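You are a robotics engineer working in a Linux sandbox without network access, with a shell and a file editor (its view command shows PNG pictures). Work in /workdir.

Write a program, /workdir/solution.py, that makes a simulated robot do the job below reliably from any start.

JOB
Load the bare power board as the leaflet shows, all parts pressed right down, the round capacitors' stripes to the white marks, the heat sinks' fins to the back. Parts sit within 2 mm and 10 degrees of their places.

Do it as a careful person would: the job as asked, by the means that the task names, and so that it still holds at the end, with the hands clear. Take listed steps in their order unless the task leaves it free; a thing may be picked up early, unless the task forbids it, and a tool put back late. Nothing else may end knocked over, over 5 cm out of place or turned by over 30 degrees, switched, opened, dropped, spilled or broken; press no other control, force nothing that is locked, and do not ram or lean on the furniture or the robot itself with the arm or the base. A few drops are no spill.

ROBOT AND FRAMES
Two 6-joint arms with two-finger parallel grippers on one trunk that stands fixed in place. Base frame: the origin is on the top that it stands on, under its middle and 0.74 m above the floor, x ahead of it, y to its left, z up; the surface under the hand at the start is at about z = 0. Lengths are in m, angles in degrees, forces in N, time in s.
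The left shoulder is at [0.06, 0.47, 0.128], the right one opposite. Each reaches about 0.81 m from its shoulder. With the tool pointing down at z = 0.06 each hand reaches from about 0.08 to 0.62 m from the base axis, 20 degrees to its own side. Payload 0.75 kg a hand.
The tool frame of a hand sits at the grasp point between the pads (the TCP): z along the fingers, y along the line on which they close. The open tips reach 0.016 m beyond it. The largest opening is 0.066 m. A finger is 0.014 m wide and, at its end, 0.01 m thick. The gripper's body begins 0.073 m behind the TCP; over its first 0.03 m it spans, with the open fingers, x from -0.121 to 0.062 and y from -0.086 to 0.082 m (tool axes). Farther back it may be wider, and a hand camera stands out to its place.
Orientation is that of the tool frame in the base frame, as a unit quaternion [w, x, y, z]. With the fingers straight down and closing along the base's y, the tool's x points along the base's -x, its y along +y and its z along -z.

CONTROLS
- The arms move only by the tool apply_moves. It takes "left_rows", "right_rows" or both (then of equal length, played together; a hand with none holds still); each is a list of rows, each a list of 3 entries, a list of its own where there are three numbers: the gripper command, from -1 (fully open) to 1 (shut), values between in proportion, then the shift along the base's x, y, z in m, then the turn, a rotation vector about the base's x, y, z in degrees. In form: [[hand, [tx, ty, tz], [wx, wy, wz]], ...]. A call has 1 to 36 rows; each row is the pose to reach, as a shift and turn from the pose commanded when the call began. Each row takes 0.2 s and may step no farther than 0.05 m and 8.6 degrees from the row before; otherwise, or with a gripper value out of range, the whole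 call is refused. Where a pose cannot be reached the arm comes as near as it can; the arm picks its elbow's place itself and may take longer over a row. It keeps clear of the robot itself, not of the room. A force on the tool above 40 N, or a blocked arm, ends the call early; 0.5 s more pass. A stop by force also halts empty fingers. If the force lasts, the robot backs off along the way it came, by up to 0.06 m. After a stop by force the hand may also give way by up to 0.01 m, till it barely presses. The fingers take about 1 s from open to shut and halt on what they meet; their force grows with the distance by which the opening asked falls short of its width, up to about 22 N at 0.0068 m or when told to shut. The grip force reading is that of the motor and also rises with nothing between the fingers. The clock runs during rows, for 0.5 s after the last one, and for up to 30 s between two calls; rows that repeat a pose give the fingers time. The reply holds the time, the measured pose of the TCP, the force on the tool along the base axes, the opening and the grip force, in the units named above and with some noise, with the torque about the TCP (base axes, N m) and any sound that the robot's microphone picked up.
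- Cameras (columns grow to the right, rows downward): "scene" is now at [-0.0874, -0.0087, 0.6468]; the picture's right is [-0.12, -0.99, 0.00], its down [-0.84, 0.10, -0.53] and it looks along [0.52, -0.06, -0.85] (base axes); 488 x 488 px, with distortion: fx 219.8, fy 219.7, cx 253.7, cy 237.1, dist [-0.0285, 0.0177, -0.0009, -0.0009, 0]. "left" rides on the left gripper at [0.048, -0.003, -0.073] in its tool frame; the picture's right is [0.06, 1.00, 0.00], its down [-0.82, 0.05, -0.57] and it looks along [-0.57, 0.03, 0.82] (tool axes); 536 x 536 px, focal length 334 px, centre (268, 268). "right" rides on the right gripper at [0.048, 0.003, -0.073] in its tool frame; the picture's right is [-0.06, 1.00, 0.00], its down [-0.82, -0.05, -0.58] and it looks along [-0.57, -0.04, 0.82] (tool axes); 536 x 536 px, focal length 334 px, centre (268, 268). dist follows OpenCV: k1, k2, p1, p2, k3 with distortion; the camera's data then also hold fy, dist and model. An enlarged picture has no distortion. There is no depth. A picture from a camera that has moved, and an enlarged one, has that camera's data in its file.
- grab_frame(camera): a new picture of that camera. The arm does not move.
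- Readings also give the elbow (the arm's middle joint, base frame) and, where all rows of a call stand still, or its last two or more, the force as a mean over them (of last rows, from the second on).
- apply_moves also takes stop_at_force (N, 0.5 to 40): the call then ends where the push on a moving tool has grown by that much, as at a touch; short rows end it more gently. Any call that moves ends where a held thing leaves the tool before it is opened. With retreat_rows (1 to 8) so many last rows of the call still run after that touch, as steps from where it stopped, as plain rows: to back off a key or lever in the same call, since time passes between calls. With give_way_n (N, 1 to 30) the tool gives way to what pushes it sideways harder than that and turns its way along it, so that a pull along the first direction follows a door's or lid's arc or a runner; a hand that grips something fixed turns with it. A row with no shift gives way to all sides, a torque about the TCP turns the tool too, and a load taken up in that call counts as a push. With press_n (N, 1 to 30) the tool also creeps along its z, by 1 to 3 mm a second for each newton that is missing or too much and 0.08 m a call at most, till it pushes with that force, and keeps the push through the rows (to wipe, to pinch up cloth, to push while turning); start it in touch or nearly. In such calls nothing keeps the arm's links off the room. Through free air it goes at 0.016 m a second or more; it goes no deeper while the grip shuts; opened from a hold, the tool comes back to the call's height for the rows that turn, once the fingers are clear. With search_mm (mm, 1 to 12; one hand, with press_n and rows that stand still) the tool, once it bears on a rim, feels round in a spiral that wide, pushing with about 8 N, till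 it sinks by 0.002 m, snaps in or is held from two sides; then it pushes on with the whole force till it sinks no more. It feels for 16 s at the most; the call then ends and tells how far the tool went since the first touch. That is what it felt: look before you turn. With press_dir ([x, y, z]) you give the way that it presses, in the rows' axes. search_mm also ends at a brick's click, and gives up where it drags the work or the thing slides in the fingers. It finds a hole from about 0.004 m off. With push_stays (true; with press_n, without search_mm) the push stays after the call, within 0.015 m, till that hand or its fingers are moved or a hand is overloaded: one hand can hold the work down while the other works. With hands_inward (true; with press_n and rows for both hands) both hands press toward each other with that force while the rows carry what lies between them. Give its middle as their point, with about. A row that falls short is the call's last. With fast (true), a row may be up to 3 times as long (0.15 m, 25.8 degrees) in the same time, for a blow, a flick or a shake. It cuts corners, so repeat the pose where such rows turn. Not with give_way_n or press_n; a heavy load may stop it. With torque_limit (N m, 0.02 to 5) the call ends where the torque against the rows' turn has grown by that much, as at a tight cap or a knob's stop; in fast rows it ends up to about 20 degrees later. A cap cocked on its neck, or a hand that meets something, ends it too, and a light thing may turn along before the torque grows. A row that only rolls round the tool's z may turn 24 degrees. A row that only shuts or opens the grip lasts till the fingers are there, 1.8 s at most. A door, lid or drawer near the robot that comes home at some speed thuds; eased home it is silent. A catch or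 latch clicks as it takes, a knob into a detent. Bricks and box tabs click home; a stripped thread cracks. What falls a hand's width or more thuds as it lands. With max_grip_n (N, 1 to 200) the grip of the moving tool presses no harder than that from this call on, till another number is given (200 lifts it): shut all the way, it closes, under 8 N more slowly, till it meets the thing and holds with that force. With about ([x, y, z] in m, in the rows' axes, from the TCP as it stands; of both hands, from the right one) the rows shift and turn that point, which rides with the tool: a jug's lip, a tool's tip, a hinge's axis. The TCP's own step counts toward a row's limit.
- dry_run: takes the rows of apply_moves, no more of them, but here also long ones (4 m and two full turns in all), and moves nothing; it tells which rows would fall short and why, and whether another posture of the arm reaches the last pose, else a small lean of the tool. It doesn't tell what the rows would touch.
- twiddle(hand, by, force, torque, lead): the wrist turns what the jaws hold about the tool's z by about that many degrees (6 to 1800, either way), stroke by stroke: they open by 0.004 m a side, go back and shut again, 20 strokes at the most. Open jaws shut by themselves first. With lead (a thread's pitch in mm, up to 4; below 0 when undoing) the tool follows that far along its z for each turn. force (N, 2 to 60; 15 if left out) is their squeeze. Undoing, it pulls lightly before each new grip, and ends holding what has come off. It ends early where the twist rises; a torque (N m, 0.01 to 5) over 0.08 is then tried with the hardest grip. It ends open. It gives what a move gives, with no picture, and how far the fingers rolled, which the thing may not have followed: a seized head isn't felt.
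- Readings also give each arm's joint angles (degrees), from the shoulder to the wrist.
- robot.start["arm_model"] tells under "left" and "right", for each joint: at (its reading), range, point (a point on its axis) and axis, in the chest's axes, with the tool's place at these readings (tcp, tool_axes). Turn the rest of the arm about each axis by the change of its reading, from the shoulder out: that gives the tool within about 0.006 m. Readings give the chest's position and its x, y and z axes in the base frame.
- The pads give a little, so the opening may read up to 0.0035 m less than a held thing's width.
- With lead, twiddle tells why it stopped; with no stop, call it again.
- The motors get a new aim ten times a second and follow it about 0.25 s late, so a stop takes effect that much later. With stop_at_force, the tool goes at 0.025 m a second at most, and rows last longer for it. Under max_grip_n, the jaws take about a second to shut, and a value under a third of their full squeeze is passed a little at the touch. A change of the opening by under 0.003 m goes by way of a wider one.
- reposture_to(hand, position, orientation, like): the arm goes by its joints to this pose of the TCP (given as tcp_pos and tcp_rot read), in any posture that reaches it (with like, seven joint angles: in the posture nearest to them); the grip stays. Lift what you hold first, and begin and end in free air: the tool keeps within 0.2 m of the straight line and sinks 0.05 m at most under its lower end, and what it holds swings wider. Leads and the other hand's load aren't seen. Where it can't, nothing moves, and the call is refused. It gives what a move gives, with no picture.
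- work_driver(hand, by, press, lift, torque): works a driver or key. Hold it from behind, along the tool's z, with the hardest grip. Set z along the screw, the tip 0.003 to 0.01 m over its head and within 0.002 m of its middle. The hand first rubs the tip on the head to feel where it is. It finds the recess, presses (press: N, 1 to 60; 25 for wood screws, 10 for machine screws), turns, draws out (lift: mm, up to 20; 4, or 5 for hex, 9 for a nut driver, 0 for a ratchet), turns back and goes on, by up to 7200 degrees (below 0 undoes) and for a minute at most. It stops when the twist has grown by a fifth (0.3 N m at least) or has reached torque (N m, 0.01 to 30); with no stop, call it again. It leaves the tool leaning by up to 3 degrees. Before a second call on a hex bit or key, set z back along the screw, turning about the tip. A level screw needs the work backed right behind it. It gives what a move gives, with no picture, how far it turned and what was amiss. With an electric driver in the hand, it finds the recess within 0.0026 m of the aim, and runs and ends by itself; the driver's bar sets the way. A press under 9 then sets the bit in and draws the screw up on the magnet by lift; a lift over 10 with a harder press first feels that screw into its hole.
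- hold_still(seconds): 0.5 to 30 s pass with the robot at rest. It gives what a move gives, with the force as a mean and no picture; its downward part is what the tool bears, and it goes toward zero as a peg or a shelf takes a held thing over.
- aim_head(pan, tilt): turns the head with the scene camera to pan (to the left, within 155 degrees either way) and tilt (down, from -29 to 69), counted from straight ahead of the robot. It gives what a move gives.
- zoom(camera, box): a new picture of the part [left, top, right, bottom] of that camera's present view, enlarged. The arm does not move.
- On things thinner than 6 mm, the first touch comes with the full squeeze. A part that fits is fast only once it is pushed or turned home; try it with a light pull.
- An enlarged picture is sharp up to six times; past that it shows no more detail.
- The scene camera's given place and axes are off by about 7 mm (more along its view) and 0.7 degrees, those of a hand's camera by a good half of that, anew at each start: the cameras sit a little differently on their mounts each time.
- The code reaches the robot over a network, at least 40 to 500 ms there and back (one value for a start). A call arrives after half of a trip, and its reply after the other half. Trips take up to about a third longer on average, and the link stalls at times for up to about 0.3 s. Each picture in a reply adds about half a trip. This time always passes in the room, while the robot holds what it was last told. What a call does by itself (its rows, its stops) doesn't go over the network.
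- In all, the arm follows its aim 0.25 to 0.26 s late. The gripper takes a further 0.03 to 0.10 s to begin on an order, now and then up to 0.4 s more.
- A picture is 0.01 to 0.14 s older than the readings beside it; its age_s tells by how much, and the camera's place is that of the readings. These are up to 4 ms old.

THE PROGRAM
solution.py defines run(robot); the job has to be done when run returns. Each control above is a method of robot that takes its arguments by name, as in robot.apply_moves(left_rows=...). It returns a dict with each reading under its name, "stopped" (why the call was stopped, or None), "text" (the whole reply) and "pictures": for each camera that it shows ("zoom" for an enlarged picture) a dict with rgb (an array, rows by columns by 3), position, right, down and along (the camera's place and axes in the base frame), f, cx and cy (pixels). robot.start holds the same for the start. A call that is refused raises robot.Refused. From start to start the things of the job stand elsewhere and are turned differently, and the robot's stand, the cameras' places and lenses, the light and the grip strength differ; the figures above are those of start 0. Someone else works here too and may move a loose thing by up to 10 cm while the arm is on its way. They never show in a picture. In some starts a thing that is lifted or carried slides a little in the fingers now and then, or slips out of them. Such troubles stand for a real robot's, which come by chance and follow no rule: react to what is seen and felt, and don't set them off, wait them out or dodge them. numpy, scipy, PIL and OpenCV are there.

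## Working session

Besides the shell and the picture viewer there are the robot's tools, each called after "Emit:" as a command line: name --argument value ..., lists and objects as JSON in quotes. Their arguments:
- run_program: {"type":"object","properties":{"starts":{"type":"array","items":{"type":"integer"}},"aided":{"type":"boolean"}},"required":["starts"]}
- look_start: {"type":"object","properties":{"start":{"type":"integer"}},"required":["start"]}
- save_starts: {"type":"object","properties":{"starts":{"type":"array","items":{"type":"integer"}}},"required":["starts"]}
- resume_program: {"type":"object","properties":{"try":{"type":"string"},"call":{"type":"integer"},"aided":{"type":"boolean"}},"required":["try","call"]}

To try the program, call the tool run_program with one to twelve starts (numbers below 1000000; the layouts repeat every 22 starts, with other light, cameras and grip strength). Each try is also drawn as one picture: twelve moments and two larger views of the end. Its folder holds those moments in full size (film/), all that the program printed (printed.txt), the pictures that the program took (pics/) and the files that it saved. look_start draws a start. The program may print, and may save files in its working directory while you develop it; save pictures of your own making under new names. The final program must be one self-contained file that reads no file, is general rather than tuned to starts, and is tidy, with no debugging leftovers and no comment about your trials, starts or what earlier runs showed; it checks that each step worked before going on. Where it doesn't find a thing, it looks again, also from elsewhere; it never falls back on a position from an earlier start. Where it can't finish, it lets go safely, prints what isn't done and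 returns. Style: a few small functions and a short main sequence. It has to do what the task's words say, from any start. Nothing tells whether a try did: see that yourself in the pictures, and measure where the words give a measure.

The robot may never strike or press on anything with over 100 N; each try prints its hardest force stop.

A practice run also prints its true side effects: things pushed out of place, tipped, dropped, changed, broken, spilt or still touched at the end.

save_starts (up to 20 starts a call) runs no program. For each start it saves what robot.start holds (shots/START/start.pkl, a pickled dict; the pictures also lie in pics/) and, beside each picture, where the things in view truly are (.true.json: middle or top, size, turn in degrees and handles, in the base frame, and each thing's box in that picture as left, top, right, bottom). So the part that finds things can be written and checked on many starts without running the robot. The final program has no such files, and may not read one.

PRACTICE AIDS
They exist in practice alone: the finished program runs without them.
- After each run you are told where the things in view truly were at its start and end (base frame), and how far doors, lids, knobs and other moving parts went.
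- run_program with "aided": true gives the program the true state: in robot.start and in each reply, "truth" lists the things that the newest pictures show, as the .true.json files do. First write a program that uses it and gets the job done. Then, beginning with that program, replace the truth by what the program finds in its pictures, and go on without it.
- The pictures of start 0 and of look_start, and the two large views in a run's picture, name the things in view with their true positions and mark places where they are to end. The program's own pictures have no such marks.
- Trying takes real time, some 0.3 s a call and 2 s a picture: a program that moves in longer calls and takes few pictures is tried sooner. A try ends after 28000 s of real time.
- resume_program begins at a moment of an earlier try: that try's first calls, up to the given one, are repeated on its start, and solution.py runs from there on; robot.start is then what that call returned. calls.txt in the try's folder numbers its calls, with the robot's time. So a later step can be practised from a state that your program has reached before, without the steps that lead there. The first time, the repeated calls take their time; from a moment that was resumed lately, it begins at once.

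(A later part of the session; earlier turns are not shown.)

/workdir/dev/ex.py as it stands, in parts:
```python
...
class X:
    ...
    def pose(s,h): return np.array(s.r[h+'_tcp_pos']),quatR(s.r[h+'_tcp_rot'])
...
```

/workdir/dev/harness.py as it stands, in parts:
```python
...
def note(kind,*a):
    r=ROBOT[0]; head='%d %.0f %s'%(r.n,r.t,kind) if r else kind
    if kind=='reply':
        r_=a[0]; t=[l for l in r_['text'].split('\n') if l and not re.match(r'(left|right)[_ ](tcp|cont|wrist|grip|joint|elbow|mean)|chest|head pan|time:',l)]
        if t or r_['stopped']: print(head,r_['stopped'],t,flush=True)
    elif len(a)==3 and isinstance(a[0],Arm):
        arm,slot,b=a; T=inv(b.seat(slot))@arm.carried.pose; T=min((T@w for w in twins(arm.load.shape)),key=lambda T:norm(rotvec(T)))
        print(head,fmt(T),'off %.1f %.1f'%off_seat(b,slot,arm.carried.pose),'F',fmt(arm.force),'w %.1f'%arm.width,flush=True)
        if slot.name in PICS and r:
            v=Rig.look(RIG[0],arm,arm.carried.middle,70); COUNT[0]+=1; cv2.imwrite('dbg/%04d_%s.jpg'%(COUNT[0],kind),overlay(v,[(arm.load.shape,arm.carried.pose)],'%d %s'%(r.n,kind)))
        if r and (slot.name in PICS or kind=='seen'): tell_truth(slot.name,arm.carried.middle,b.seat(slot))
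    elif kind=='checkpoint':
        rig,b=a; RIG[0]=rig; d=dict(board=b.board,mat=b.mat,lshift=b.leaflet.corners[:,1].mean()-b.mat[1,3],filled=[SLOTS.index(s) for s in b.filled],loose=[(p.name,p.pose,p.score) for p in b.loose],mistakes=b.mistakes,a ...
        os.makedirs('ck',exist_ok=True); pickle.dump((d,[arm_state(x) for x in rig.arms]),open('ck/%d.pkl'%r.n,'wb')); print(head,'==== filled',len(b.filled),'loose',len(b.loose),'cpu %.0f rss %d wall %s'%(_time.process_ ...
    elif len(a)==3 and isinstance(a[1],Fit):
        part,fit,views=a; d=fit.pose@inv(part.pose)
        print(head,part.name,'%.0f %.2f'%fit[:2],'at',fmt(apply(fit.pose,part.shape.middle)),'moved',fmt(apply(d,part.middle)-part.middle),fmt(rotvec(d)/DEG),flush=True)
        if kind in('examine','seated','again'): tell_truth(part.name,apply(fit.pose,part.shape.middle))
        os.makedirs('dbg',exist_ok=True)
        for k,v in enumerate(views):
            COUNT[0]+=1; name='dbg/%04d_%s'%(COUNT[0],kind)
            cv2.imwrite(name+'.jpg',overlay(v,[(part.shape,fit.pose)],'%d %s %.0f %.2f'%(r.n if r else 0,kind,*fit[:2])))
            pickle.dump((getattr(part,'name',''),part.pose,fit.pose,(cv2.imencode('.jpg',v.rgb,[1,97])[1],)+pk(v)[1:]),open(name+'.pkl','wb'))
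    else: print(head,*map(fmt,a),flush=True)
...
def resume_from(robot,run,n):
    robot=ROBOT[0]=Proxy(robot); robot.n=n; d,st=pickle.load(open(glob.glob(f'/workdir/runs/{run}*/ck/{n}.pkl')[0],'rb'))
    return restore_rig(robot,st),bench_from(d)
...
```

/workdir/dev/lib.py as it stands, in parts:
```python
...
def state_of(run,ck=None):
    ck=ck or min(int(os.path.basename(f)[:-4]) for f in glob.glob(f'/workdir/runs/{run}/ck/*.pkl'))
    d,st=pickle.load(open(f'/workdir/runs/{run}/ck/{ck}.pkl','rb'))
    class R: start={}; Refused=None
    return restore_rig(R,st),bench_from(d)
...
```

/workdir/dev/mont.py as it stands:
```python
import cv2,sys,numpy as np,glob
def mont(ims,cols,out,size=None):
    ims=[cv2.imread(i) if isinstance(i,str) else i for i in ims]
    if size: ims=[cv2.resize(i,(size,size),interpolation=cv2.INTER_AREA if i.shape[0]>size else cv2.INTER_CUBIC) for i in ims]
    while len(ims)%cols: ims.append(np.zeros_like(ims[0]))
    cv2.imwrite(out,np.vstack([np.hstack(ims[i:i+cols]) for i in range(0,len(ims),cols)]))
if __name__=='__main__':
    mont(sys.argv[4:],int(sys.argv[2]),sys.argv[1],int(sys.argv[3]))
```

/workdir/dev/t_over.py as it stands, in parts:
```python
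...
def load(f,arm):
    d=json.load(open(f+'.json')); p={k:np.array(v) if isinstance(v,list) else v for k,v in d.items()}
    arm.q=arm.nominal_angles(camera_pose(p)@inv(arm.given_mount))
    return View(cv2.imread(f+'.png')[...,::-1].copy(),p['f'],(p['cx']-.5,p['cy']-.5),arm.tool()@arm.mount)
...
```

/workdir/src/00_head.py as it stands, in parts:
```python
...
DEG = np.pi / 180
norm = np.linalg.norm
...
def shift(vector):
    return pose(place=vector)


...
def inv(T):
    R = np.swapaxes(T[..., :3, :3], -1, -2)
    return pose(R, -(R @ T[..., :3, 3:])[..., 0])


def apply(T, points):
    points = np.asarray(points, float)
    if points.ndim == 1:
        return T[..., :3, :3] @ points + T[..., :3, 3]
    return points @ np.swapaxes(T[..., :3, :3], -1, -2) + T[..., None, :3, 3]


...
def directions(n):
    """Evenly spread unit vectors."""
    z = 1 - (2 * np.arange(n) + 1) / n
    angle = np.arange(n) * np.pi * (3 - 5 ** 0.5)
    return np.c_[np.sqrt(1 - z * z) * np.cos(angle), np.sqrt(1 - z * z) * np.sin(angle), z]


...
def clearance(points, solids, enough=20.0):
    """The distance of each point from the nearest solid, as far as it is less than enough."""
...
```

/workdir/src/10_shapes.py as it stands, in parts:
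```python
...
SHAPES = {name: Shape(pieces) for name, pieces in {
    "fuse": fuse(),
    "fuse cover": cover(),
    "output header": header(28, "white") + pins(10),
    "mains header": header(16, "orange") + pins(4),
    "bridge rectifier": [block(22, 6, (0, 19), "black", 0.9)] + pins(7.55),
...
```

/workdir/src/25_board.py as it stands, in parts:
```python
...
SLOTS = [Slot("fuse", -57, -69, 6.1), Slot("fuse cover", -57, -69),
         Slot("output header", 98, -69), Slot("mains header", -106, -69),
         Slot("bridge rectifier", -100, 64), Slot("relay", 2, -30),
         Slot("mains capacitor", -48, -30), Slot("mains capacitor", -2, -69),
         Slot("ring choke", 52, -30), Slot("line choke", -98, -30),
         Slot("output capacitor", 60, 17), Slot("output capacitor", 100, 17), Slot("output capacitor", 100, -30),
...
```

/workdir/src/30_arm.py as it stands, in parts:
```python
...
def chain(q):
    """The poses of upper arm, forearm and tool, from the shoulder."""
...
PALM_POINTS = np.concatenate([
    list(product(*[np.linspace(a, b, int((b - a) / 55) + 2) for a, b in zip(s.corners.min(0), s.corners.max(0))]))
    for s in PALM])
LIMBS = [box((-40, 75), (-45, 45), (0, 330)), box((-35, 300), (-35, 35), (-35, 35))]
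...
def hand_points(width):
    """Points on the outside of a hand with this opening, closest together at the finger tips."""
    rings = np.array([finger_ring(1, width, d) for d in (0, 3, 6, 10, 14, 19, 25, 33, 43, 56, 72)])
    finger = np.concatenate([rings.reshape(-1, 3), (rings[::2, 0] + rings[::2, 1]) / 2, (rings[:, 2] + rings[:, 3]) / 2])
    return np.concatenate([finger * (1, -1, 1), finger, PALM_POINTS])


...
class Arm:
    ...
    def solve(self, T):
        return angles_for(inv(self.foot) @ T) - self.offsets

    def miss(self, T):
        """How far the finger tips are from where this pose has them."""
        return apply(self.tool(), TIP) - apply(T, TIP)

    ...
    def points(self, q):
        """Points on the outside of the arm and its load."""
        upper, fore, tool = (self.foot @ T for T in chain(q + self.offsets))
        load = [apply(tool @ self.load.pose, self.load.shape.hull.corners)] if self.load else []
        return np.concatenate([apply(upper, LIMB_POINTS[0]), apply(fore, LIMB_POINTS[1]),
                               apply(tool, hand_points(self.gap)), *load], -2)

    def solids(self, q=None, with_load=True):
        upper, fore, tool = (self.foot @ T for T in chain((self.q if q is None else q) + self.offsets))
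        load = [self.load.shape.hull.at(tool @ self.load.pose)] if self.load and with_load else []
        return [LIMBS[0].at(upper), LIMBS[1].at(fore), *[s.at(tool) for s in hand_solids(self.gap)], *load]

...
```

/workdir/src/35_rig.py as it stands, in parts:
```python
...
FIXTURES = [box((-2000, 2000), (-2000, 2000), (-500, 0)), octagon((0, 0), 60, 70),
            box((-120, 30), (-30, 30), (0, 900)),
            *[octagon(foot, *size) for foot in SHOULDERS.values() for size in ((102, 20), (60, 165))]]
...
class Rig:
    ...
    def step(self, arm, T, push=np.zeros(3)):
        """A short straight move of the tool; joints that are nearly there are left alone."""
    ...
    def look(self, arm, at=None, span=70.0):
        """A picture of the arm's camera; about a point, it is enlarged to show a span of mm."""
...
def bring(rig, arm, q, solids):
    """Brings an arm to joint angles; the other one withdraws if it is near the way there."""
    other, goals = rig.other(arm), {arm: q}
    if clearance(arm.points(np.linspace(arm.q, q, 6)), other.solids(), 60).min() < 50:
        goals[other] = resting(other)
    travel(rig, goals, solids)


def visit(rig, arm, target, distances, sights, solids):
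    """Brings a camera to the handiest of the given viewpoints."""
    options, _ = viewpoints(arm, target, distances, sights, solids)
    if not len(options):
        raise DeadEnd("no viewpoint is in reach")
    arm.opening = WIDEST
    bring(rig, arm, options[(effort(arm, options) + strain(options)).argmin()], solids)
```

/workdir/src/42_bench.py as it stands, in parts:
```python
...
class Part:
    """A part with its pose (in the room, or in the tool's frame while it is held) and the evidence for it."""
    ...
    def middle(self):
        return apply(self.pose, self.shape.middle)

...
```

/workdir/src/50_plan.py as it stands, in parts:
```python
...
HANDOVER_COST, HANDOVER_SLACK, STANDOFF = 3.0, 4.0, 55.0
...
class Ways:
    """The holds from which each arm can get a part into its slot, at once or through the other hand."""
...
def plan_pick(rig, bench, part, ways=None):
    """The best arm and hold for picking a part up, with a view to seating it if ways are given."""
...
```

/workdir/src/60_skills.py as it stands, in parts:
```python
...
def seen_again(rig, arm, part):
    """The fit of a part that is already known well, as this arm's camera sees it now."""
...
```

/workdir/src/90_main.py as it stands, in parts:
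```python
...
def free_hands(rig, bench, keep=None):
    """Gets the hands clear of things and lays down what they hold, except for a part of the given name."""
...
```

```bash
cd /workdir; ls runs | tail -30; cat dev/lib.py; cat dev/seats.py; cat dev/build.py; cat dev/sim.py | head -80
```

```text
009_start8
010_start0
010_start12
010_start13
010_start18
010_start3
010_start6
010_start7
010_start9
011_start0
012_start0
013_start0
014_start0
014_start12
014_start3
014_start6
015_start0
016_start0
017_start6
018_start0
018_start2
018_start6
019_start1
019_start12
019_start13
019_start19
019_start3
019_start5
019_start6
019_start7
import glob,os
os.environ.setdefault('OPENBLAS_NUM_THREADS','1')
for _f in sorted(glob.glob('/workdir/src/*.py')):
    exec(compile(open(_f).read(),_f,'exec'),globals())
import pickle,time,sys,json
np.set_printoptions(precision=2,suppress=True,linewidth=170)
from mont import mont
def draw(view,items,text=''):
    im=view.rgb[...,::-1].copy()
    for shape,T in items:
        p,t,w=shown_edges(shape,T,view)
        for q,ww in zip(view.project(apply(T,p)),w):
            cv2.circle(im,(int(q[0]*16),int(q[1]*16)),16,(0,255,0) if ww>0.45 else (255,0,255),-1,cv2.LINE_AA,4)
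    cv2.putText(im,text,(5,22),0,0.7,(0,0,255),2)
    return im
def rawview(p):
    return View(p['rgb'],p['f'],(p['cx']-.5,p['cy']-.5),pose(cv2.Rodrigues(cv2.Rodrigues(np.stack([p['right'],p['down'],p['along']],1))[0])[0],p['position']*1e3))
def unpack(t): return View(t[0],t[1],t[2],t[3],[Solid(*s) for s in t[4]])
def truth(s):
    T=[]
    for f in glob.glob(f'/workdir/shots/{s%22}/pics/*.true.json'):
        d=json.load(open(f)); d=d if isinstance(d,list) else d.get('things',d)
        for t in d:
            if not any(u['name']==t['name'] and u['centre']==t['centre'] for u in T): T.append(t)
    return [dict(t,name=t['name'].replace('ceramic ',''),c=np.array(t['centre'])*1e3) for t in T]
def load_dbg(f):
    name,T0,T1,t=pickle.load(open(f,'rb'))
    v=unpack((cv2.imdecode(t[0],1),)+tuple(t[1:])); return name,T0,T1,v
def frames_of(run,rig,lo=2,hi=26):
    fs=[f for f in sorted(glob.glob(f'/workdir/runs/{run}/pics/*.json')) if 'zoom' not in f and 'scene' not in f][lo:hi]
    V=[]
    for f in fs:
        j=json.load(open(f)); arm=rig.arms['right' in f]
        given=camera_pose({k:np.array(v) for k,v in j.items()})
        q=arm.nominal_angles(given@inv(arm.given_mount))
        V.append(View(cv2.imread(f[:-4]+'png')[...,::-1].copy(),j['f'],(267.5,267.5),arm.tool(q)@arm.mount,[s.at(arm.tool(q)) for s in fingers(66)]))
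    return V
def state_of(run,ck=None):
    ck=ck or min(int(os.path.basename(f)[:-4]) for f in glob.glob(f'/workdir/runs/{run}/ck/*.pkl'))
    d,st=pickle.load(open(f'/workdir/runs/{run}/ck/{ck}.pkl','rb'))
    class R: start={}; Refused=None
    return restore_rig(R,st),bench_from(d)
_r=globals().pop('run',None); exec(open('/workdir/dev/harness.py').read()); run=_r
def wire(im,view,solid,col=(0,255,0)):
    from scipy.spatial import ConvexHull
    h=ConvexHull(solid.corners)
    for f,nb in enumerate(h.neighbors):
        for c,o in enumerate(nb):
            if o>f and h.equations[f,:3]@h.equations[o,:3]<.999:
                a,b=view.project(solid.corners[np.delete(h.simplices[f],c)]); cv2.line(im,tuple((a*16).astype(int)),tuple((b*16).astype(int)),col,1,cv2.LINE_AA,4)
import sys,re,glob
for d in sorted(sum([glob.glob('/workdir/runs/'+a) for a in sys.argv[1].split(',')],[])):
    name=''; out=None; skip=sys.argv[2:] 
    for l in open(d+'/log.txt'):
        w=l.split()
        if len(w)<3: continue
        k=w[2]
        if k=='print': pr='pr %.0f'%float(w[3])+re.search(r'\(.*',l).group(0).replace('-0.0','0').replace('0.0','0')
        if k in('inspect',): name=re.search(r'inspect (\D+) -?\d',l).group(1); ins=re.search(r'moved (\(.*?\)) \((\S+) (\S+)',l)
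        if any(s in name for s in skip): continue
        if k=='above': print('\n'+d[-7:].replace('start','s'),w[0],name[:11],pr,end=' ')
        if k in('above','down','pushed','felt','home','seen','slid'):
            m=re.search(r'\((.*?)\)\((.*?)\) off (\S+) (\S+)',l); print(k[0].upper()+'['+m.group(1)+']',end=' ')
            if k=='seen': print('slip',ins.group(1),ins.group(3),end=' ')
        if 'heard' in l: print('*'+re.search(r'heard: (\w+)',l).group(1),end=' ')
        if k=='seated': print('| seated',re.search(r'-?\d+ \d\.\d+ at',l).group(0)[:-3],re.search(r'moved (\(.*?\))',l).group(1),end=' ')
        if k=='off': print('OFF',w[4:],end=' ')
        if k=='top': print('TOP',end=' ')
print()
import glob,sys,re
fs=sorted(glob.glob('/workdir/src/*.py'))
txt='\n\n'.join(open(f).read() for f in fs)
if len(sys.argv)==1: txt=re.sub(r'(?m)^ *note\(.*\n','',txt)
for extra in sys.argv[1:]: txt+='\n\n'+open(extra).read()
compile(txt,'solution.py','exec')
open('/workdir/solution.py','w').write(txt); print(len(txt.splitlines()),'lines')
"""Offline stand-in: kinematics with friction, parts that follow the fingers, vision replaced by the truth. Tests the logic only."""
from lib import *
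import lib
G=globals()
class Fake:
    class Refused(Exception): pass
    def __init__(s,n,world):
        s.start=pickle.load(open(f'/workdir/shots/{n}/start.pkl','rb')); s.arms={h:Arm(h,s.start) for h in SHOULDERS}; s.t=0; s.w={h:66 for h in SHOULDERS}; s.world=world; s.held={}; s.rng=np.random.default_rng(n)
    def reply(s,stopped=None):
        r={'stopped':stopped,'text':'','time':s.t}
        for h,a in s.arms.items():
            q=a.q/DEG*((-1,1,1,-1,1,-1) if h=='left' else 1)
            r.update({h+'_joint angles':np.insert(q,2,0),h+'_tcp_pos':a.nominal(a.q)[:3,3]/1e3,h+'_gripper_width':s.w[h]/1e3,h+'_contact_force':[0,0,0]})
        return r
    def reposture_to(s,hand,position,orientation,like):
        s.arms[hand].aim=pose(Rotation.from_quat(np.roll(orientation,-1)).as_matrix(),np.array(position)*1e3); s.t+=.8; return s.reply()
    def apply_moves(s,**k):
        stopped=None
        for h,a in s.arms.items():
            rows=k.get(h+'_rows')
            if rows is None: continue
            assert len(rows)<=36; prev=a.aim; n=len(rows)
            for g,t,w in rows:
                T=pose(Rotation.from_rotvec(w,degrees=True).as_matrix()@a.aim[:3,:3],a.aim[:3,3]+np.array(t)*1e3)
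                assert norm(T[:3,3]-prev[:3,3])<50 and norm(rotvec(T@inv(prev)))<8.6*DEG; prev=T
                q=a.nominal_angles(shift(s.rng.normal(0,.4,3))@T); gv=give(q); d=q-gv-a.q; f=FRICTION+LOAD_FRICTION*abs(gv); a.q=a.q+d-np.clip(d,-f,f)
            a.aim=T; want=(1-g)*33
            if h in s.held:
                p,rel=s.held[h]; p.pose=a.tool()@rel
                if 'press_n' in k:
                    slot=min((x for x in SLOTS if x.name==p.name),key=lambda x:norm(BENCH.seat(x)[:3,3]-p.pose[:3,3])); dz=BENCH.seat(slot)[2,3]-p.pose[2,3]
                    a.q=a.solve(shift(dz*Z)@a.tool()); p.pose=a.tool()@rel
                if want>0: del s.held[h]
                elif n>8 and len(s.held)==1 and s.rng.random()<DROP:
                    del s.held[h]; stopped='dropped'; p.pose=pose(spin(2,s.rng.uniform(0,7))@spin(0,np.pi/2),(s.rng.uniform(250,420),BENCH.board[1,3]+s.rng.choice([-1,1])*s.rng.uniform(200,380),0)); p.pose[2,3]=15-apply(p.pose,p.shape.corners)[:,2].min()
            if h not in s.held:
                if want==0 and s.w[h]>0:
                    for p in s.world:
                        if p.solid.distance(apply(a.tool(),PAD)[None])[0]<1.5:
                            s.held[h]=(p,inv(a.tool())@p.pose); want=np.ptp(apply(s.held[h][1],p.shape.corners)[:,1])-.8; break
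                s.w[h]=want
        s.t+=0.2*n+0.7; return s.reply(stopped)
def true_fit(shape,place,within):
    ps=[p for p in WORLD if p.shape is shape and norm(p.middle-place)<within]
    return Fit(60,.8,ps[0].pose.copy()) if ps else Fit(-5,.2,shift(place))
MOVED=[np.eye(4)]
class V(View):
    def moved(s,T): MOVED[0]=T; v=View.moved(s,T); v.T=T; return v
def look(rig,arm,at=None,span=70):
    rig.robot._r.t+=.4; return V(np.zeros((536,536,3),np.uint8),334,(267.5,267.5),arm.tool()@arm.mount)
def in_frame(shape,place,view,within):
    T=getattr(view,'T',np.eye(4)); f=true_fit(shape,apply(inv(T),place),within); return f._replace(pose=T@f.pose)
def like(sh,T,f):
    if sh is not SHAPES['fuse']: return f
    return f._replace(pose=min((f.pose@turn(a*DEG*X) for a in range(360)),key=lambda U:-np.sum(U[:3,:3]*T[:3,:3])))
def parts(self,near):
    for p in WORLD:
        if p.name in self.names and not any(norm(p.middle-o.middle)<10 for o in self.bench.loose+self.bench.seated):
            self.bench.loose.append(Part(p.name,p.pose.copy(),50)); yield self.bench.loose[-1]
Rig.look=look; Search.parts=parts
D=vars(lib)
D.update(locate=lambda sh,views,place,slack,starts=():in_frame(sh,place,views[0],slack+5),follow_up=lambda sh,T,view,*a:like(sh,T,in_frame(sh,apply(T,sh.middle),view,8)),
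  best_way_round=lambda sh,fit,views:fit,by_stripe=lambda sh,fit,views:fit,stripe_angle=lambda *a:0,check_board=lambda *a:None,measure_furniture=lambda *a:None,
  best_fit=lambda sh,starts,views,**k:in_frame(sh,apply(starts[0],sh.middle),views[0],8),calibrate=lambda rig:BENCH.board)
_note=D['note']
D['note']=lambda kind,*a: None if kind in('checkpoint','reply') or (len(a)==3 and isinstance(a[1],Fit)) or kind not in SHOW else _note(kind,*a)
if __name__=='__main__':
    n=int(sys.argv[1]); DROP=float(sys.argv[2]); SHOW=sys.argv[3:]; rng=np.random.default_rng(n); os.chdir('/tmp')
    b=[t for t in truth(n) if 'board' in t['name']][0]; BENCH=Bench(board_pose(*b['c'][:2],rng.choice([-1,1])*np.pi/2+rng.uniform(-.17,.17))); WORLD=[]
    for slot in SLOTS:
        while True:
            sh=SHAPES[slot.name]; R=spin(2,rng.uniform(0,7))@[spin(0,90*DEG),spin(0,-90*DEG),spin(0,np.pi),spin(1,90*DEG)][rng.integers(2 if round_axis(sh) is not None else 4)]@(spin(2,rng.uniform(0,7)) if slot.name in CANS else np.eye(3))
            p=Part(slot.name,pose(R,(*(b['c'][:2]+rng.uniform((-215,-510),(200,510))),100)))
            c=apply(p.pose,sh.corners); lift=c[:,2].min()
            for h in (0,7,15):
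                p.pose[2,3]=100-lift+h; pts=apply(p.pose,np.r_[sh.corners,sh.faces[:,:3]])
                if clearance(pts,BENCH.furniture).min()>-.01: break
            else: continue
            if clearance(pts,[o.solid for o in WORLD]+KEEP_OUT+[BENCH.leaflet]).min()>2 and p.middle[0]>90: WORLD.append(p); break
    r=ROBOT[0]=Proxy(Fake(n,WORLD)); t=time.process_time(); D['run'](r); print('sim time %.0f calls %d cpu %.0f'%(r.t,r.n,time.process_time()-t))
```

```bash
cd /workdir; for s in 7; do grep -v "spot\|truth\|overview\|stops so far" runs/019_start$s/log.txt | cut -c1-190 | tail -n +3 | head -150; done
```

```text
132 343 checkpoint ==== filled 0 loose 25 cpu 211 rss 220 wall 15:33
134 347 first heat sink 134 0.73 at (510.6 443.9 22.3) moved (-0.7 0.6 -0.5) (0.5 -0.0 0.6)
136 353 examine heat sink 255 0.71 at (510.4 443.6 22.5) moved (-0.1 -0.3 0.3) (-0.9 0.0 0.0)
136 353 pick heat sink 1.95 left (0.2 -0.1 1.0) (-0.0 -1.0 0.0) (-0.0 0.0 -1.0) (0.0 2.0 13.5)
138 364 again heat sink 113 0.77 at (510.4 443.7 22.5) moved (-0.1 0.1 -0.1) (0.4 -0.0 -0.2)
141 368 reached (1.0 0.1 -0.1) (-10.2 0.7 -0.4)
142 369 pinch heat sink 15.20 17.10 (-0.1 -0.2 0.3)(0.0 -0.1 -0.1)
144 371 inspect heat sink 111 0.79 at (3.6 -0.1 11.2) moved (0.3 0.2 -0.1) (0.4 -0.1 -0.4)
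146 376 print 204.09 0.96 (-0.2 0.1 0.1)(-0.0 -0.0 0.0)
147 376 inspect heat sink 96 0.77 at (3.6 -0.2 15.0) moved (0.0 -0.1 3.8) (0.5 -1.8 -0.5)
153 383 above (1.7 1.0 5.5)(0.3 -0.4 0.1) off 1.9 5.6 F (-2.9 6.0 0.1) w 15.3
154 384 down (0.1 0.5 1.8)(0.3 -0.4 -0.0) off 0.5 2.0 F (-0.8 0.8 1.8) w 15.3
155 386 reply None ['heard: snap']
156 387 home (-2.7 0.4 -5.3)(-0.3 0.7 -0.0) off 2.7 -5.0 F (-0.3 1.3 -0.3) w 15.6
157 387 inspect heat sink 88 0.83 at (5.8 -0.2 9.8) moved (2.2 0.0 -5.2) (0.3 0.3 -0.0)
157 387 seen (-0.1 -0.2 0.0)(-0.0 0.3 -0.1) off 0.3 0.1 F (-0.3 1.3 -0.3) w 15.6
160 391 seated heat sink 104 0.85 at (265.8 101.0 52.6) moved (-0.1 0.1 0.1) (0.4 0.7 -0.1)
RESULT heat sink True 391
160 391 checkpoint ==== filled 1 loose 24 cpu 225 rss 222 wall 15:34
162 401 first reservoir capacitor 70 0.76 at (218.3 596.7 11.3) moved (-1.2 1.6 -1.8) (89.2 153.8 -1.4)
164 407 examine reservoir capacitor 25 0.66 at (218.5 595.9 12.5) moved (0.2 -0.8 1.3) (-23.4 -37.7 -0.3)
164 407 pick reservoir capacitor 7.78 left (-0.0 1.0 0.0) (1.0 0.0 0.0) (0.0 -1.0 0.0) (0.0 -0.5 9.5)
166 415 again reservoir capacitor 57 0.68 at (218.7 596.1 12.0) moved (0.2 0.2 -0.6) (0.3 -0.7 -0.0)
169 419 reached (-0.7 0.5 -0.1) (-0.6 -0.3 2.0)
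170 420 pinch reservoir capacitor 23.70 24.21 (-0.3 -0.4 0.2)(0.3 -0.1 0.1)
172 422 inspect reservoir capacitor 18 0.68 at (-5.3 0.0 11.8) moved (-0.4 0.0 -0.3) (1.0 -0.4 0.2)
172 422 other way reservoir capacitor 35 0.78 at (-5.3 0.0 11.8) moved (-0.4 0.0 -0.3) (127.0 0.4 0.7)
172 422 pass 6.04 (-0.5 0.9 0.0) (0.0 0.0 -1.0) (0.0 -0.0 28.0)
175 432 inspect reservoir capacitor 19 0.78 at (-5.5 -0.0 13.6) moved (-0.2 -0.0 1.8) (0.5 1.0 -0.2)
176 432 again reservoir capacitor 78 0.78 at (339.1 -163.8 134.0) moved (-1.5 0.7 -0.6) (0.3 0.3 0.1)
178 436 reached (-0.3 0.8 -0.3) (2.1 1.1 4.3)
179 437 pinch reservoir capacitor 23.60 24.89 (0.5 -1.0 0.2)(0.1 -0.2 0.2)
182 440 inspect reservoir capacitor 92 0.82 at (4.8 -0.4 24.6) moved (1.0 -0.4 1.4) (-0.1 0.4 -0.8)
185 453 print 407.20 0.97 (0.2 -0.2 0.0)(-0.0 -0.1 0.0)
186 453 inspect reservoir capacitor 75 0.77 at (4.8 -0.3 24.5) moved (0.0 0.0 -0.1) (-0.1 0.1 0.3)
192 461 above (0.8 -0.3 5.6)(-0.1 -0.1 0.1) off 0.9 5.6 F (2.7 5.7 0.5) w 23.6
193 462 down (1.0 -0.4 5.6)(-0.1 -0.1 0.1) off 1.1 5.6 F (4.1 6.9 0.8) w 23.6
194 463 pushed (-0.2 -0.9 1.6)(-0.1 -0.0 0.0) off 0.9 1.6 F (0.4 -0.1 -0.1) w 23.6
195 466 reply None ['heard: snap']
196 466 home (1.6 -1.3 -0.6)(-0.6 -1.7 -0.4) off 2.1 -0.3 F (-4.8 -10.7 0.4) w 23.6
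197 466 inspect reservoir capacitor 81 0.79 at (5.8 -0.1 23.3) moved (1.0 0.3 -1.1) (-1.4 1.6 0.6)
197 466 seen (-0.1 0.2 0.9)(-0.3 0.4 -0.9) off 0.3 0.9 F (-4.8 -10.7 0.4) w 23.6
200 470 seated reservoir capacitor 67 0.75 at (304.6 30.8 55.8) moved (0.1 0.0 0.8) (-2.2 0.1 0.0)
RESULT reservoir capacitor True 470
200 470 checkpoint ==== filled 2 loose 23 cpu 249 rss 240 wall 15:37
233 539 first reservoir capacitor 50 0.72 at (158.9 355.2 9.5) moved (-1.4 0.2 -4.1) (-17.0 -4.2 -0.4)
235 546 examine reservoir capacitor 71 0.73 at (159.9 355.4 12.4) moved (0.9 0.2 3.0) (162.6 34.5 6.3)
235 546 pick reservoir capacitor 14.10 left (0.0 -1.0 0.0) (-0.9 0.5 0.0) (0.5 0.9 0.0) (0.2 0.4 33.5)
237 559 again reservoir capacitor 43 0.76 at (159.8 355.1 12.0) moved (-0.1 -0.3 -0.5) (-0.1 0.3 0.2)
a move was stopped (stopped in row 1 (left hand): the force on the tool passed its limit at 41 N (the readings are from after the stop); the commanded pose is now the measured one); trying a
242 565 checkpoint ==== filled 2 loose 24 cpu 311 rss 240 wall 15:40
245 568 first reservoir capacitor 49 0.75 at (159.7 355.1 11.8) moved (-0.1 -0.0 -0.2) (-2.2 -0.0 0.2)
247 576 examine reservoir capacitor 105 0.74 at (159.9 355.0 12.1) moved (0.3 -0.1 0.3) (-2.5 -1.0 -0.1)
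247 576 pick reservoir capacitor 14.44 left (-0.0 -1.0 0.0) (0.8 -0.5 0.0) (0.5 0.8 -0.3) (-0.0 -0.0 29.9)
249 586 again reservoir capacitor 108 0.81 at (160.3 355.9 12.1) moved (0.4 0.9 0.0) (0.0 -0.4 -0.1)
a move was stopped (stopped in row 1 (left hand): the force on the tool passed its limit at 42 N (the readings are from after the stop); the commanded pose is now the measured one); trying a
254 593 checkpoint ==== filled 2 loose 24 cpu 323 rss 240 wall 15:41
257 597 first reservoir capacitor 47 0.76 at (160.0 354.9 12.0) moved (-0.3 -1.0 -0.1) (23.4 5.3 1.2)
259 604 examine reservoir capacitor 64 0.71 at (160.1 354.2 12.9) moved (0.0 -0.7 0.9) (-16.7 -3.9 -0.2)
259 604 pick reservoir capacitor 13.76 left (0.1 -1.0 0.0) (-0.9 0.4 0.0) (0.4 0.9 -0.3) (-0.0 -0.0 29.9)
262 620 again reservoir capacitor 24 0.85 at (160.2 354.4 12.1) moved (0.1 0.2 -0.8) (-0.2 0.1 0.2)
a move was stopped (stopped in row 2 (left hand): the force on the tool passed its limit at 45 N (the readings are from after the stop); the commanded pose is now the measured one); trying a
266 625 checkpoint ==== filled 2 loose 24 cpu 334 rss 240 wall 15:41
269 628 first reservoir capacitor 19 0.76 at (160.5 353.3 12.6) moved (0.3 -1.0 0.5) (-130.7 -30.9 2.2)
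271 635 examine reservoir capacitor 32 0.76 at (160.7 353.3 12.6) moved (0.2 -0.0 0.0) (126.3 30.3 -1.8)
271 635 pick reservoir capacitor 14.77 left (-0.0 -1.0 0.0) (0.9 -0.5 0.0) (0.4 0.7 0.5) (-1.1 -1.8 16.3)
273 644 again reservoir capacitor 47 0.78 at (160.3 353.6 12.7) moved (-0.3 0.3 0.1) (0.3 0.3 0.3)
a move was stopped (stopped in row 1 (left hand): the force on the tool passed its limit at 40 N (the readings are from after the stop); the commanded pose is now the measured one); trying a
RESULT reservoir capacitor False 650
279 651 checkpoint ==== filled 2 loose 24 cpu 342 rss 240 wall 15:42
281 654 first ring choke 66 0.63 at (155.5 -103.6 1.1) moved (0.2 1.7 -5.2) (-153.8 68.4 -5.4)
283 659 examine ring choke 80 0.54 at (155.6 -104.8 3.7) moved (0.1 -1.2 2.6) (153.9 -67.9 4.5)
283 659 pick ring choke 7.34 right (-0.0 -1.0 -0.1) (1.0 -0.0 0.0) (0.0 1.0 -0.0) (-0.0 -0.5 13.5)
285 664 again ring choke 41 0.54 at (156.7 -105.6 4.6) moved (1.1 -0.8 0.9) (0.3 -0.2 -0.6)
290 670 reached (-0.2 -0.5 0.4) (-0.9 -2.7 1.5)
291 671 pinch ring choke 22.80 23.50 (0.2 0.6 -0.2)(-0.1 0.0 0.1)
293 673 inspect ring choke 50 0.61 at (4.1 -0.5 11.1) moved (0.5 -0.5 -1.6) (0.1 2.5 -0.0)
293 673 pass 4.11 (0.0 1.0 0.0) (0.0 0.0 -1.0) (-0.0 -0.0 17.0)
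296 679 inspect ring choke 47 0.60 at (3.8 -0.5 11.7) moved (-0.2 -0.0 0.6) (-0.1 -3.4 -0.2)
297 679 again ring choke 47 0.77 at (342.0 -163.7 128.8) moved (1.7 -0.6 1.7) (1.0 0.4 -0.1)
302 685 reached (-0.2 0.4 -4.7) (-1.3 2.7 3.9)
the fingers did not get round the ring choke; trying again
302 685 checkpoint ==== filled 2 loose 23 cpu 351 rss 240 wall 15:43
303 687 pass 4.38 (0.0 1.0 0.0) (0.0 0.0 -1.0) (-0.0 -0.0 17.0)
306 690 inspect ring choke 47 0.61 at (3.7 -0.5 11.9) moved (-0.1 0.0 0.2) (0.1 -0.9 0.0)
307 690 again ring choke 28 0.59 at (341.6 -163.0 128.8) moved (0.9 -0.3 1.2) (0.1 -0.3 -0.2)
309 693 reached (-0.3 -0.0 -0.1) (-5.5 11.7 -2.3)
310 694 pinch ring choke 11.10 11.20 (-0.5 1.4 0.6)(-0.3 -0.2 -0.1)
313 698 inspect ring choke 52 0.79 at (3.7 -0.1 16.4) moved (0.8 -0.1 -0.2) (-1.6 -2.5 -0.3)
315 703 print 430.94 0.95 (0.2 -0.0 0.2)(-0.0 0.1 -0.0)
316 703 inspect ring choke 48 0.76 at (4.0 -0.1 15.7) moved (0.3 0.1 -0.7) (0.0 -0.7 -0.2)
320 708 above (-0.1 -0.1 6.6)(0.1 -0.0 0.0) off 0.1 6.6 F (-7.1 6.9 -1.0) w 11.1
321 709 down (-1.1 -1.8 5.4)(-0.2 0.2 -0.0) off 2.0 5.5 F (1.7 -2.1 9.9) w 11.1
322 710 pushed (-1.2 -2.1 5.2)(-0.4 0.3 -0.1) off 2.4 5.3 F (2.8 -4.0 14.9) w 11.1
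324 727 felt (-0.6 0.1 0.5)(1.0 -0.6 0.4) off 0.6 0.6 F (-2.2 2.6 1.4) w 11.1
326 730 home (-1.0 -0.4 0.1)(0.2 -0.0 0.3) off 1.1 0.1 F (0.0 1.3 3.9) w 11.1
327 730 inspect ring choke 53 0.82 at (4.5 -0.3 14.0) moved (0.5 -0.2 -1.7) (1.6 -1.0 -0.4)
327 730 seen (-0.5 -0.7 1.9)(1.8 0.8 0.9) off 1.0 2.0 F (0.0 1.3 3.9) w 11.1
330 734 seated ring choke 51 0.74 at (376.1 173.2 52.2) moved (0.3 -0.1 1.2) (-1.5 -0.7 0.3)
332 736 first ring choke 59 0.81 at (376.2 173.2 51.6) moved (0.4 -0.1 0.6) (1.4 3.9 179.7)
334 739 examine ring choke 97 0.66 at (376.2 172.7 51.0) moved (-0.0 -0.5 -0.6) (-2.6 -4.7 -179.7)
334 739 off seat 0.69 0.07
RESULT ring choke True 739
```

```bash
cd /workdir; ls runs/019_start7; sed -n 236,244p runs/019_start7/calls.txt | cut -c1-400; cat runs/019_start7/printed.txt | head -20; df -h /workdir | tail -1; free -m
```

```text
calls.txt
ck
dbg
film.png
log.txt
printed.txt
solution.py
236 558.8 s apply_moves
237 558.9 s zoom
238 560.7 s apply_moves
239 561.7 s apply_moves
240 562.6 s apply_moves
241 564.0 s reposture_to
242 564.8 s reposture_to
243 566.4 s apply_moves
244 568.0 s apply_moves
/dev/vda        252G  2.2G   79G   3% /
               total        used        free      shared  buff/cache   available
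Mem:            3987         252        3822          13          72        3734
Swap:              0           0           0
```

View /workdir/runs/019_start7/film.png

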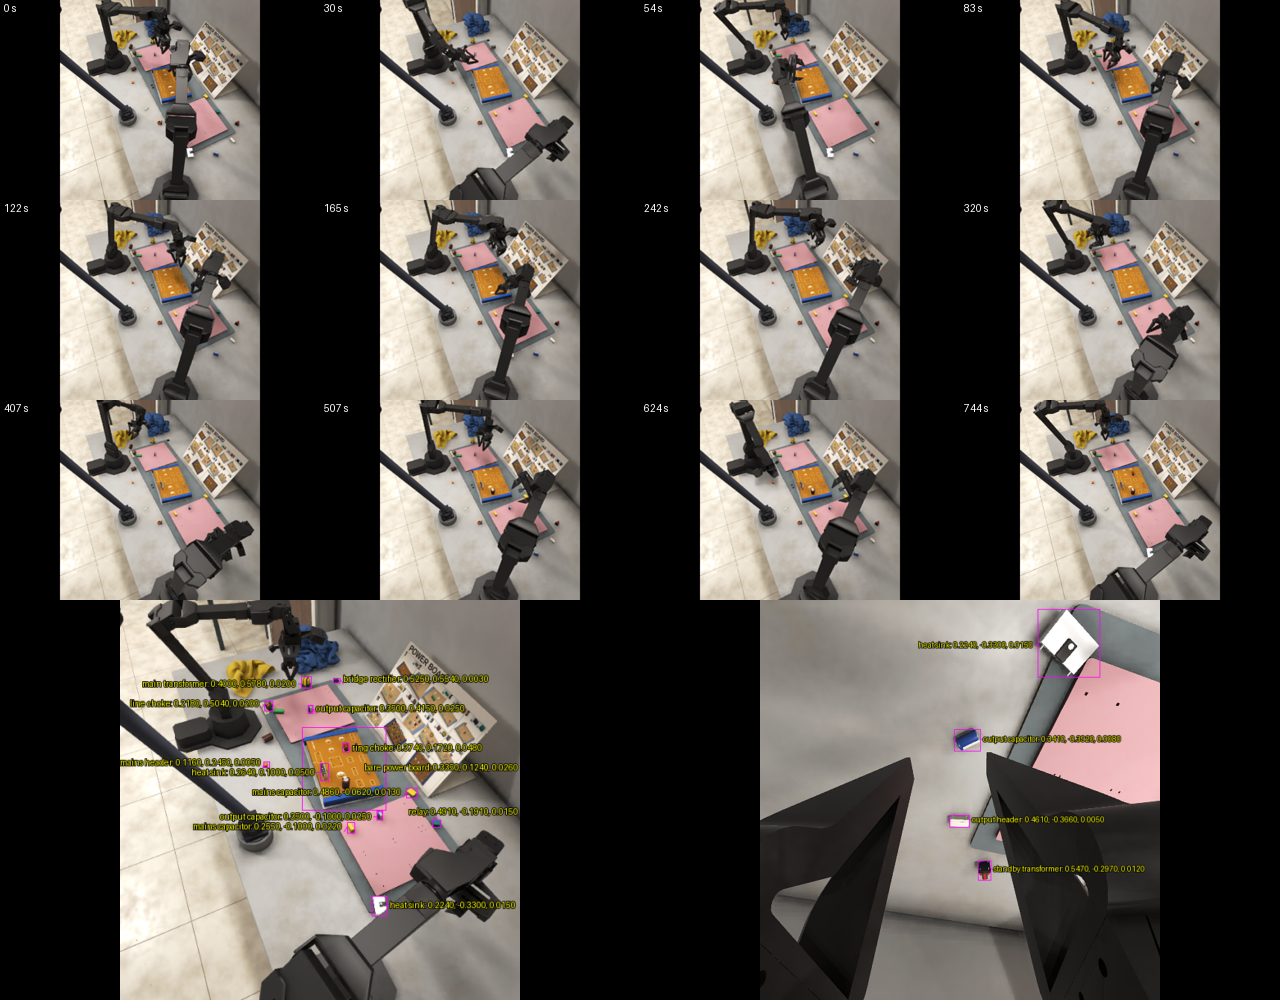

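```bash
cd /workdir/dev; cat > t1.py <<'E'
from lib import *
def lastfit(run,kind,call):
    # dbg index by scanning
    out=[]
    for f in sorted(glob.glob(f'/workdir/runs/{run}/dbg/*_{kind}.pkl')):
        name,T0,T1,t=pickle.load(open(f,'rb')); out.append((f,name,T1))
    return out
for run,ck,name,near,slot in (('019_start7',242,'reservoir capacitor',(160,355),18),('019_start6',None,'heat sink',(189,-590),15),('019_start19',None,'output header',(124,-240),2),('019_start19',None,'mains header',(124,-240),3)):
    rig,bench=state_of(run,ck)
    c=[x for x in lastfit(run,'examine',0) if x[1]==name and norm(apply(x[2],SHAPES[name].middle)[:2]-near)<15]
    if not c: continue
    part=Part(name,c[0][2]); bench.loose=[p for p in bench.loose if norm(p.middle-part.middle)>10]+[part]
    ways=Ways(rig,bench,SLOTS[slot]); cost,arm,hold=plan_pick(rig,bench,part,ways)
    T=part.pose@hold.poses[0]; print(run,name,cost,arm.name,'tool z',T[:3,2],'x',T[:3,0])
    for back in (55,25,0):
        U=T@shift(-back*Z); q=arm.solve(U); w=U[:3,3]-200*U[:3,2]-arm.shoulder[:3,3]
        up,fore,tool=chain(q)
        print(' q',q/DEG,'wrist r %.0f'%norm(w[:2]),'palm-own',clearance(apply(inv(up)@tool,PALM_POINTS),LIMBS[:1],80).min(),'fix',clearance(arm.points(q)[-len(hand_points(66)):],FIXTURES[3:],80).min())
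E
python3 t1.py; cd ..;  grep -v "spot\|truth\|overview\|stops so far" runs/019_start19/log.txt | cut -c1-170 | grep -A6 "pick .*header"; grep -v "spot\|truth\|overview\|stops so far" runs/019_start6/log.txt | cut -c1-170 | grep -A6 "pick heat"
```

```text
019_start7 reservoir capacitor 14.10259789093957 left tool z [-0.11  0.49 -0.87] x [ 0.98  0.21 -0.  ]
 q [-67.17  -3.97 133.43   6.37  79.38  96.86] wrist r 272 palm-own 59.33963 fix 46.27427
 q [-66.52  -2.44 138.34   6.85  72.93  96.67] wrist r 257 palm-own 42.58152 fix 31.65367
 q [-65.92  -0.48 142.12   7.39  67.18  96.41] wrist r 245 palm-own 29.698723 fix 20.049227
019_start6 heat sink 12.759845252148182 right tool z [ 0.08  0.26 -0.96] x [0.27 0.92 0.27]
 q [-61.86 -16.7  138.85  11.71  67.43  39.81] wrist r 225 palm-own 55.51236 fix 49.8355
 q [-60.41 -13.58 142.87  12.74  60.2   39.44] wrist r 219 palm-own 43.630486 fix 39.260754
 q [-59.14 -10.15 145.8   13.95  53.8   38.8 ] wrist r 214 palm-own 46.01552 fix 30.16022
019_start19 output header 7.377864389617347 right tool z [-0.19  0.14 -0.97] x [-0.78  0.58  0.24]
 q [ 56.53 -16.06 139.94  20.5   54.97  83.32] wrist r 223 palm-own 63.71991 fix 65.04672
 q [ 58.3  -11.64 142.77  22.15  47.62  82.37] wrist r 224 palm-own 60.96501 fix 55.88652
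 q [ 59.77  -7.26 144.64  24.14  41.36  80.97] wrist r 225 palm-own 63.449547 fix 45.972534
306 773 pick mains header 12.02 left (1.0 -0.0 -0.0) (0.0 1.0 0.0) (-1.0 0.0 -0.0) (4.0 -0.0 -1.5)
308 782 again mains header 51 0.87 at (411.9 472.1 9.2) moved (0.2 0.0 -0.1) (0.2 -0.2 -0.1)
310 785 reached (0.1 0.6 -0.9) (1.6 0.4 3.6)
311 787 pinch mains header 9.10 10.00 (0.1 -0.5 0.7)(0.0 -0.1 0.1)
313 789 inspect mains header 51 0.82 at (11.6 -0.0 18.0) moved (0.0 -0.0 0.8) (-0.7 0.1 0.3)
313 789 pass 6.97 (-0.0 -1.0 0.0) (0.3 -0.0 -1.0) (-1.0 0.0 10.2)
316 799 inspect mains header 54 0.87 at (11.5 -0.0 18.3) moved (-0.1 0.0 0.3) (0.0 -0.5 -0.1)
--
384 934 pick output header 7.52 right (0.0 1.0 -0.0) (-1.0 0.0 0.0) (-0.0 -1.0 0.3) (0.0 2.1 6.0)
386 942 again output header 78 0.81 at (124.3 -240.5 4.2) moved (0.2 -0.2 -0.2) (-0.2 -0.3 0.0)
a move was stopped (stopped in row 1 (right hand): the force on the tool passed its limit at 40 N (the readings are from after the stop); the commanded pose is now the me
390 949 checkpoint ==== filled 3 loose 20 cpu 351 rss 240 wall 15:48
393 952 first output header 75 0.79 at (124.3 -240.5 4.3) moved (-0.0 0.1 0.1) (0.9 1.3 0.1)
395 961 examine output header 127 0.78 at (124.2 -240.4 4.7) moved (-0.1 0.1 0.4) (144.4 -107.3 1.7)
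395 961 pick output header 10.19 right (-0.0 -1.0 -0.0) (1.0 -0.0 0.0) (0.0 1.0 -0.0) (-0.0 -1.0 6.5)
397 972 again output header 85 0.86 at (124.3 -240.5 4.4) moved (0.1 -0.1 -0.3) (0.0 -0.2 -0.2)
399 975 reached (0.1 -0.2 -0.2) (0.3 1.4 3.0)
400 976 pinch output header 27.60 28.00 (0.1 0.2 -0.5)(-0.1 -0.1 0.2)
402 978 inspect output header 91 0.85 at (3.4 0.3 12.8) moved (-0.0 0.3 -0.2) (-0.2 1.1 0.1)
402 978 pass 6.65 (-0.0 -1.0 0.0) (0.3 -0.0 -1.0) (3.1 0.0 10.4)
406 990 inspect output header 82 0.78 at (3.2 0.4 13.4) moved (-0.2 0.0 0.6) (-0.5 0.4 -0.2)
265 581 pick heat sink 12.76 right (0.0 -1.0 0.0) (1.0 -0.0 0.0) (0.0 1.0 0.3) (-0.0 2.5 6.8)
267 589 again heat sink 111 0.82 at (189.0 -590.1 13.3) moved (0.4 0.0 -2.2) (-0.4 -0.1 -0.0)
272 595 reached (-1.0 0.9 -4.4) (-8.6 2.6 32.3)
the fingers did not get round the heat sink; trying again
272 595 checkpoint ==== filled 4 loose 18 cpu 244 rss 241 wall 15:51
275 598 first heat sink 121 0.84 at (188.7 -590.3 13.2) moved (-0.3 -0.2 -0.1) (-5.8 1.9 -0.0)
277 603 examine heat sink 169 0.64 at (188.5 -590.3 15.9) moved (-0.2 0.0 2.6) (5.5 -2.5 0.1)
277 603 pick heat sink 12.80 right (0.0 -1.0 0.0) (1.0 -0.0 0.0) (0.0 1.0 0.3) (-0.0 2.5 6.8)
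279 611 again heat sink 108 0.81 at (189.0 -590.1 13.3) moved (0.5 0.2 -2.6) (0.0 0.5 0.0)
283 616 reached (-1.9 0.8 -4.6) (-7.3 -0.9 28.4)
the fingers did not get round the heat sink; trying again
283 616 checkpoint ==== filled 4 loose 18 cpu 253 rss 241 wall 15:52
286 620 first heat sink 115 0.82 at (189.1 -590.4 13.2) moved (0.1 -0.3 -0.1) (-5.5 0.1 -0.1)
288 625 examine heat sink 156 0.62 at (188.8 -590.3 16.2) moved (-0.4 0.0 3.0) (6.6 0.3 0.0)
288 625 pick heat sink 14.02 right (0.0 -1.0 0.0) (1.0 -0.0 0.0) (0.0 0.9 0.5) (-0.0 2.4 5.9)
290 633 again heat sink 115 0.75 at (189.1 -589.9 14.3) moved (0.3 0.5 -1.8) (-1.2 -0.0 -0.3)
294 638 reached (-0.4 0.7 -3.4) (-4.5 -5.0 16.9)
the fingers did not get round the heat sink; trying again
294 638 checkpoint ==== filled 4 loose 18 cpu 263 rss 241 wall 15:53
297 641 first heat sink 109 0.72 at (189.1 -589.7 14.5) moved (-0.0 0.2 0.2) (-2.3 -1.5 -0.2)
299 647 examine heat sink 184 0.66 at (188.9 -590.1 15.9) moved (-0.2 -0.4 1.4) (3.9 1.2 0.6)
299 647 pick heat sink 15.17 right (0.0 -1.0 0.0) (1.0 -0.0 0.0) (0.0 1.0 -0.0) (-0.0 0.7 7.0)
301 654 again heat sink 90 0.69 at (188.9 -590.4 14.7) moved (0.1 -0.3 -1.2) (-0.5 0.1 0.0)
305 659 reached (-0.7 1.0 -2.1) (-7.2 4.2 23.9)
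306 660 pinch heat sink 45.20 46.00 (0.3 -3.1 2.7)(0.5 -0.0 0.4)
308 662 inspect heat sink 81 0.67 at (11.1 -0.3 16.8) moved (-0.6 -0.3 0.1) (0.7 -0.9 -3.4)
308 662 pass 10.49 (-0.0 -1.0 0.0) (0.0 0.0 1.0) (0.0 2.1 12.5)
312 677 inspect heat sink 77 0.67 at (11.4 -0.3 16.4) moved (0.3 0.0 -0.4) (-0.2 0.7 0.0)
```

```bash
cd /workdir; sed -i "s/if l and not re.match(r'(left|right)/if l and 'stops so far' not in l and not re.match(r'(left|right)/" dev/harness.py; cat > dev/exp10.py <<'E'
def run(robot):
    rig,bench=resume_from(robot._r,'019_start7',242); robot=rig.robot
    free_hands(rig,bench)
    part=min((p for p in bench.loose if p.name=='reservoir capacitor'),key=lambda p:norm(p.middle[:2]-(160,355)))
    ways=Ways(rig,bench,SLOTS[18]); cost,arm,hold=plan_pick(rig,bench,part,ways)
    other=rig.other(arm)
    bring(rig,arm,arm.solve(part.pose@hold.poses[0]@shift(-STANDOFF*Z)),bench.no_go)
    part.pose=seen_again(rig,arm,part).pose
    goal=part.pose@hold.poses[0]; print(goal)
    arm.opening=hold.spans[0]+7
    try: visit(rig,other,np.array([120,380,90.]),(330,400,480),[s for s in directions(300) if s[1]>0.7 and s[2]<0.1],bench.no_go+arm.solids())
    except Trouble as e: print(e)
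    for back in (40,30,24,18,13,9,6,3,0):
        T=goal@shift(-back*Z)
        try: rig.step(arm,T)
        except Trouble as e: print(e)
        print(back,'miss',arm.miss(T),'F',arm.force,'q',arm.q/DEG,'want',arm.solve(T)/DEG,'torque',robot.last['left_wrist_torque'],flush=True)
        if norm(arm.force)>22: break
    rig.look(other,np.array([130,380,70.]),330); rig.look(arm)
    rig.step(arm,arm.tool()@shift(-50*Z))
E
python3 dev/build.py dev/exp10.py dev/harness.py
```

```text
2316 lines
```

Emit:
resume_program --try "019_start7" --call 242 --aided true

```text
start 7: the program ran to its end; ended at 589 s after 15 calls; force stops 1, the hardest at 43 N; side effects: none; picture: runs/020_start7/film.png
truly, at the start (base frame, m): bare power board middle [0.335, 0.124, 0.026], turned 80.0 degrees; main transformer middle [0.4, 0.578, 0.02], turned -124.0 degrees; standby transformer middle [0.547, -0.297, 0.012], turned -174.0 degrees; output capacitor middle [0.35, -0.1, 0.025], turned -90.0 degrees; output capacitor middle [0.341, -0.392, 0.008], turned 43.0 degrees; output capacitor middle [0.35, 0.415, 0.025], turned -90.0 degrees; line choke middle [0.218, 0.504, 0.02], turned 89.0 degrees; ring choke middle [0.155, -0.106, 0.007], turned -114.0 degrees; mains capacitor middle [0.486, -0.062, 0.013], turned 106.0 degrees; mains capacitor middle [0.255, -0.1, 0.022], turned -90.0 degrees; relay middle [0.491, -0.191, 0.015], turned 147.0 degrees; mains header middle [0.116, 0.245, 0.005], turned -111.0 degrees; output header middle [0.461, -0.366, 0.005], turned 102.0 degrees; heat sink middle [0.51, 0.442, 0.021], turned 179.0 degrees; heat sink middle [0.224, -0.33, 0.015], turned 70.0 degrees; reservoir capacitor middle [0.162, 0.356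, 0.012], turned 102.0 degrees
truly, at the end (base frame, m): bare power board middle [0.335, 0.124, 0.026], turned 80.0 degrees; main transformer middle [0.4, 0.578, 0.02], turned -124.0 degrees; standby transformer middle [0.547, -0.297, 0.012], turned -174.0 degrees; output capacitor middle [0.35, -0.1, 0.025], turned -90.0 degrees; output capacitor middle [0.341, -0.392, 0.008], turned 43.0 degrees; output capacitor middle [0.35, 0.415, 0.025], turned -90.0 degrees; line choke middle [0.218, 0.504, 0.02], turned 89.0 degrees; ring choke middle [0.155, -0.106, 0.007], turned -114.0 degrees; mains capacitor middle [0.486, -0.062, 0.013], turned 106.0 degrees; relay middle [0.491, -0.191, 0.015], turned 147.0 degrees; bridge rectifier middle [0.525, 0.554, 0.003], turned -11.0 degrees; mains header middle [0.116, 0.245, 0.005], turned -111.0 degrees; output header middle [0.461, -0.366, 0.005], turned 102.0 degrees; heat sink middle [0.264, 0.101, 0.05], turned 80.0 degrees; heat sink middle [0.224, -0.33, 0.015], turned 70.0 degrees; reservoir capacitor middle [0.162, 0.355, 0.012], turned 102.0 degrees
```

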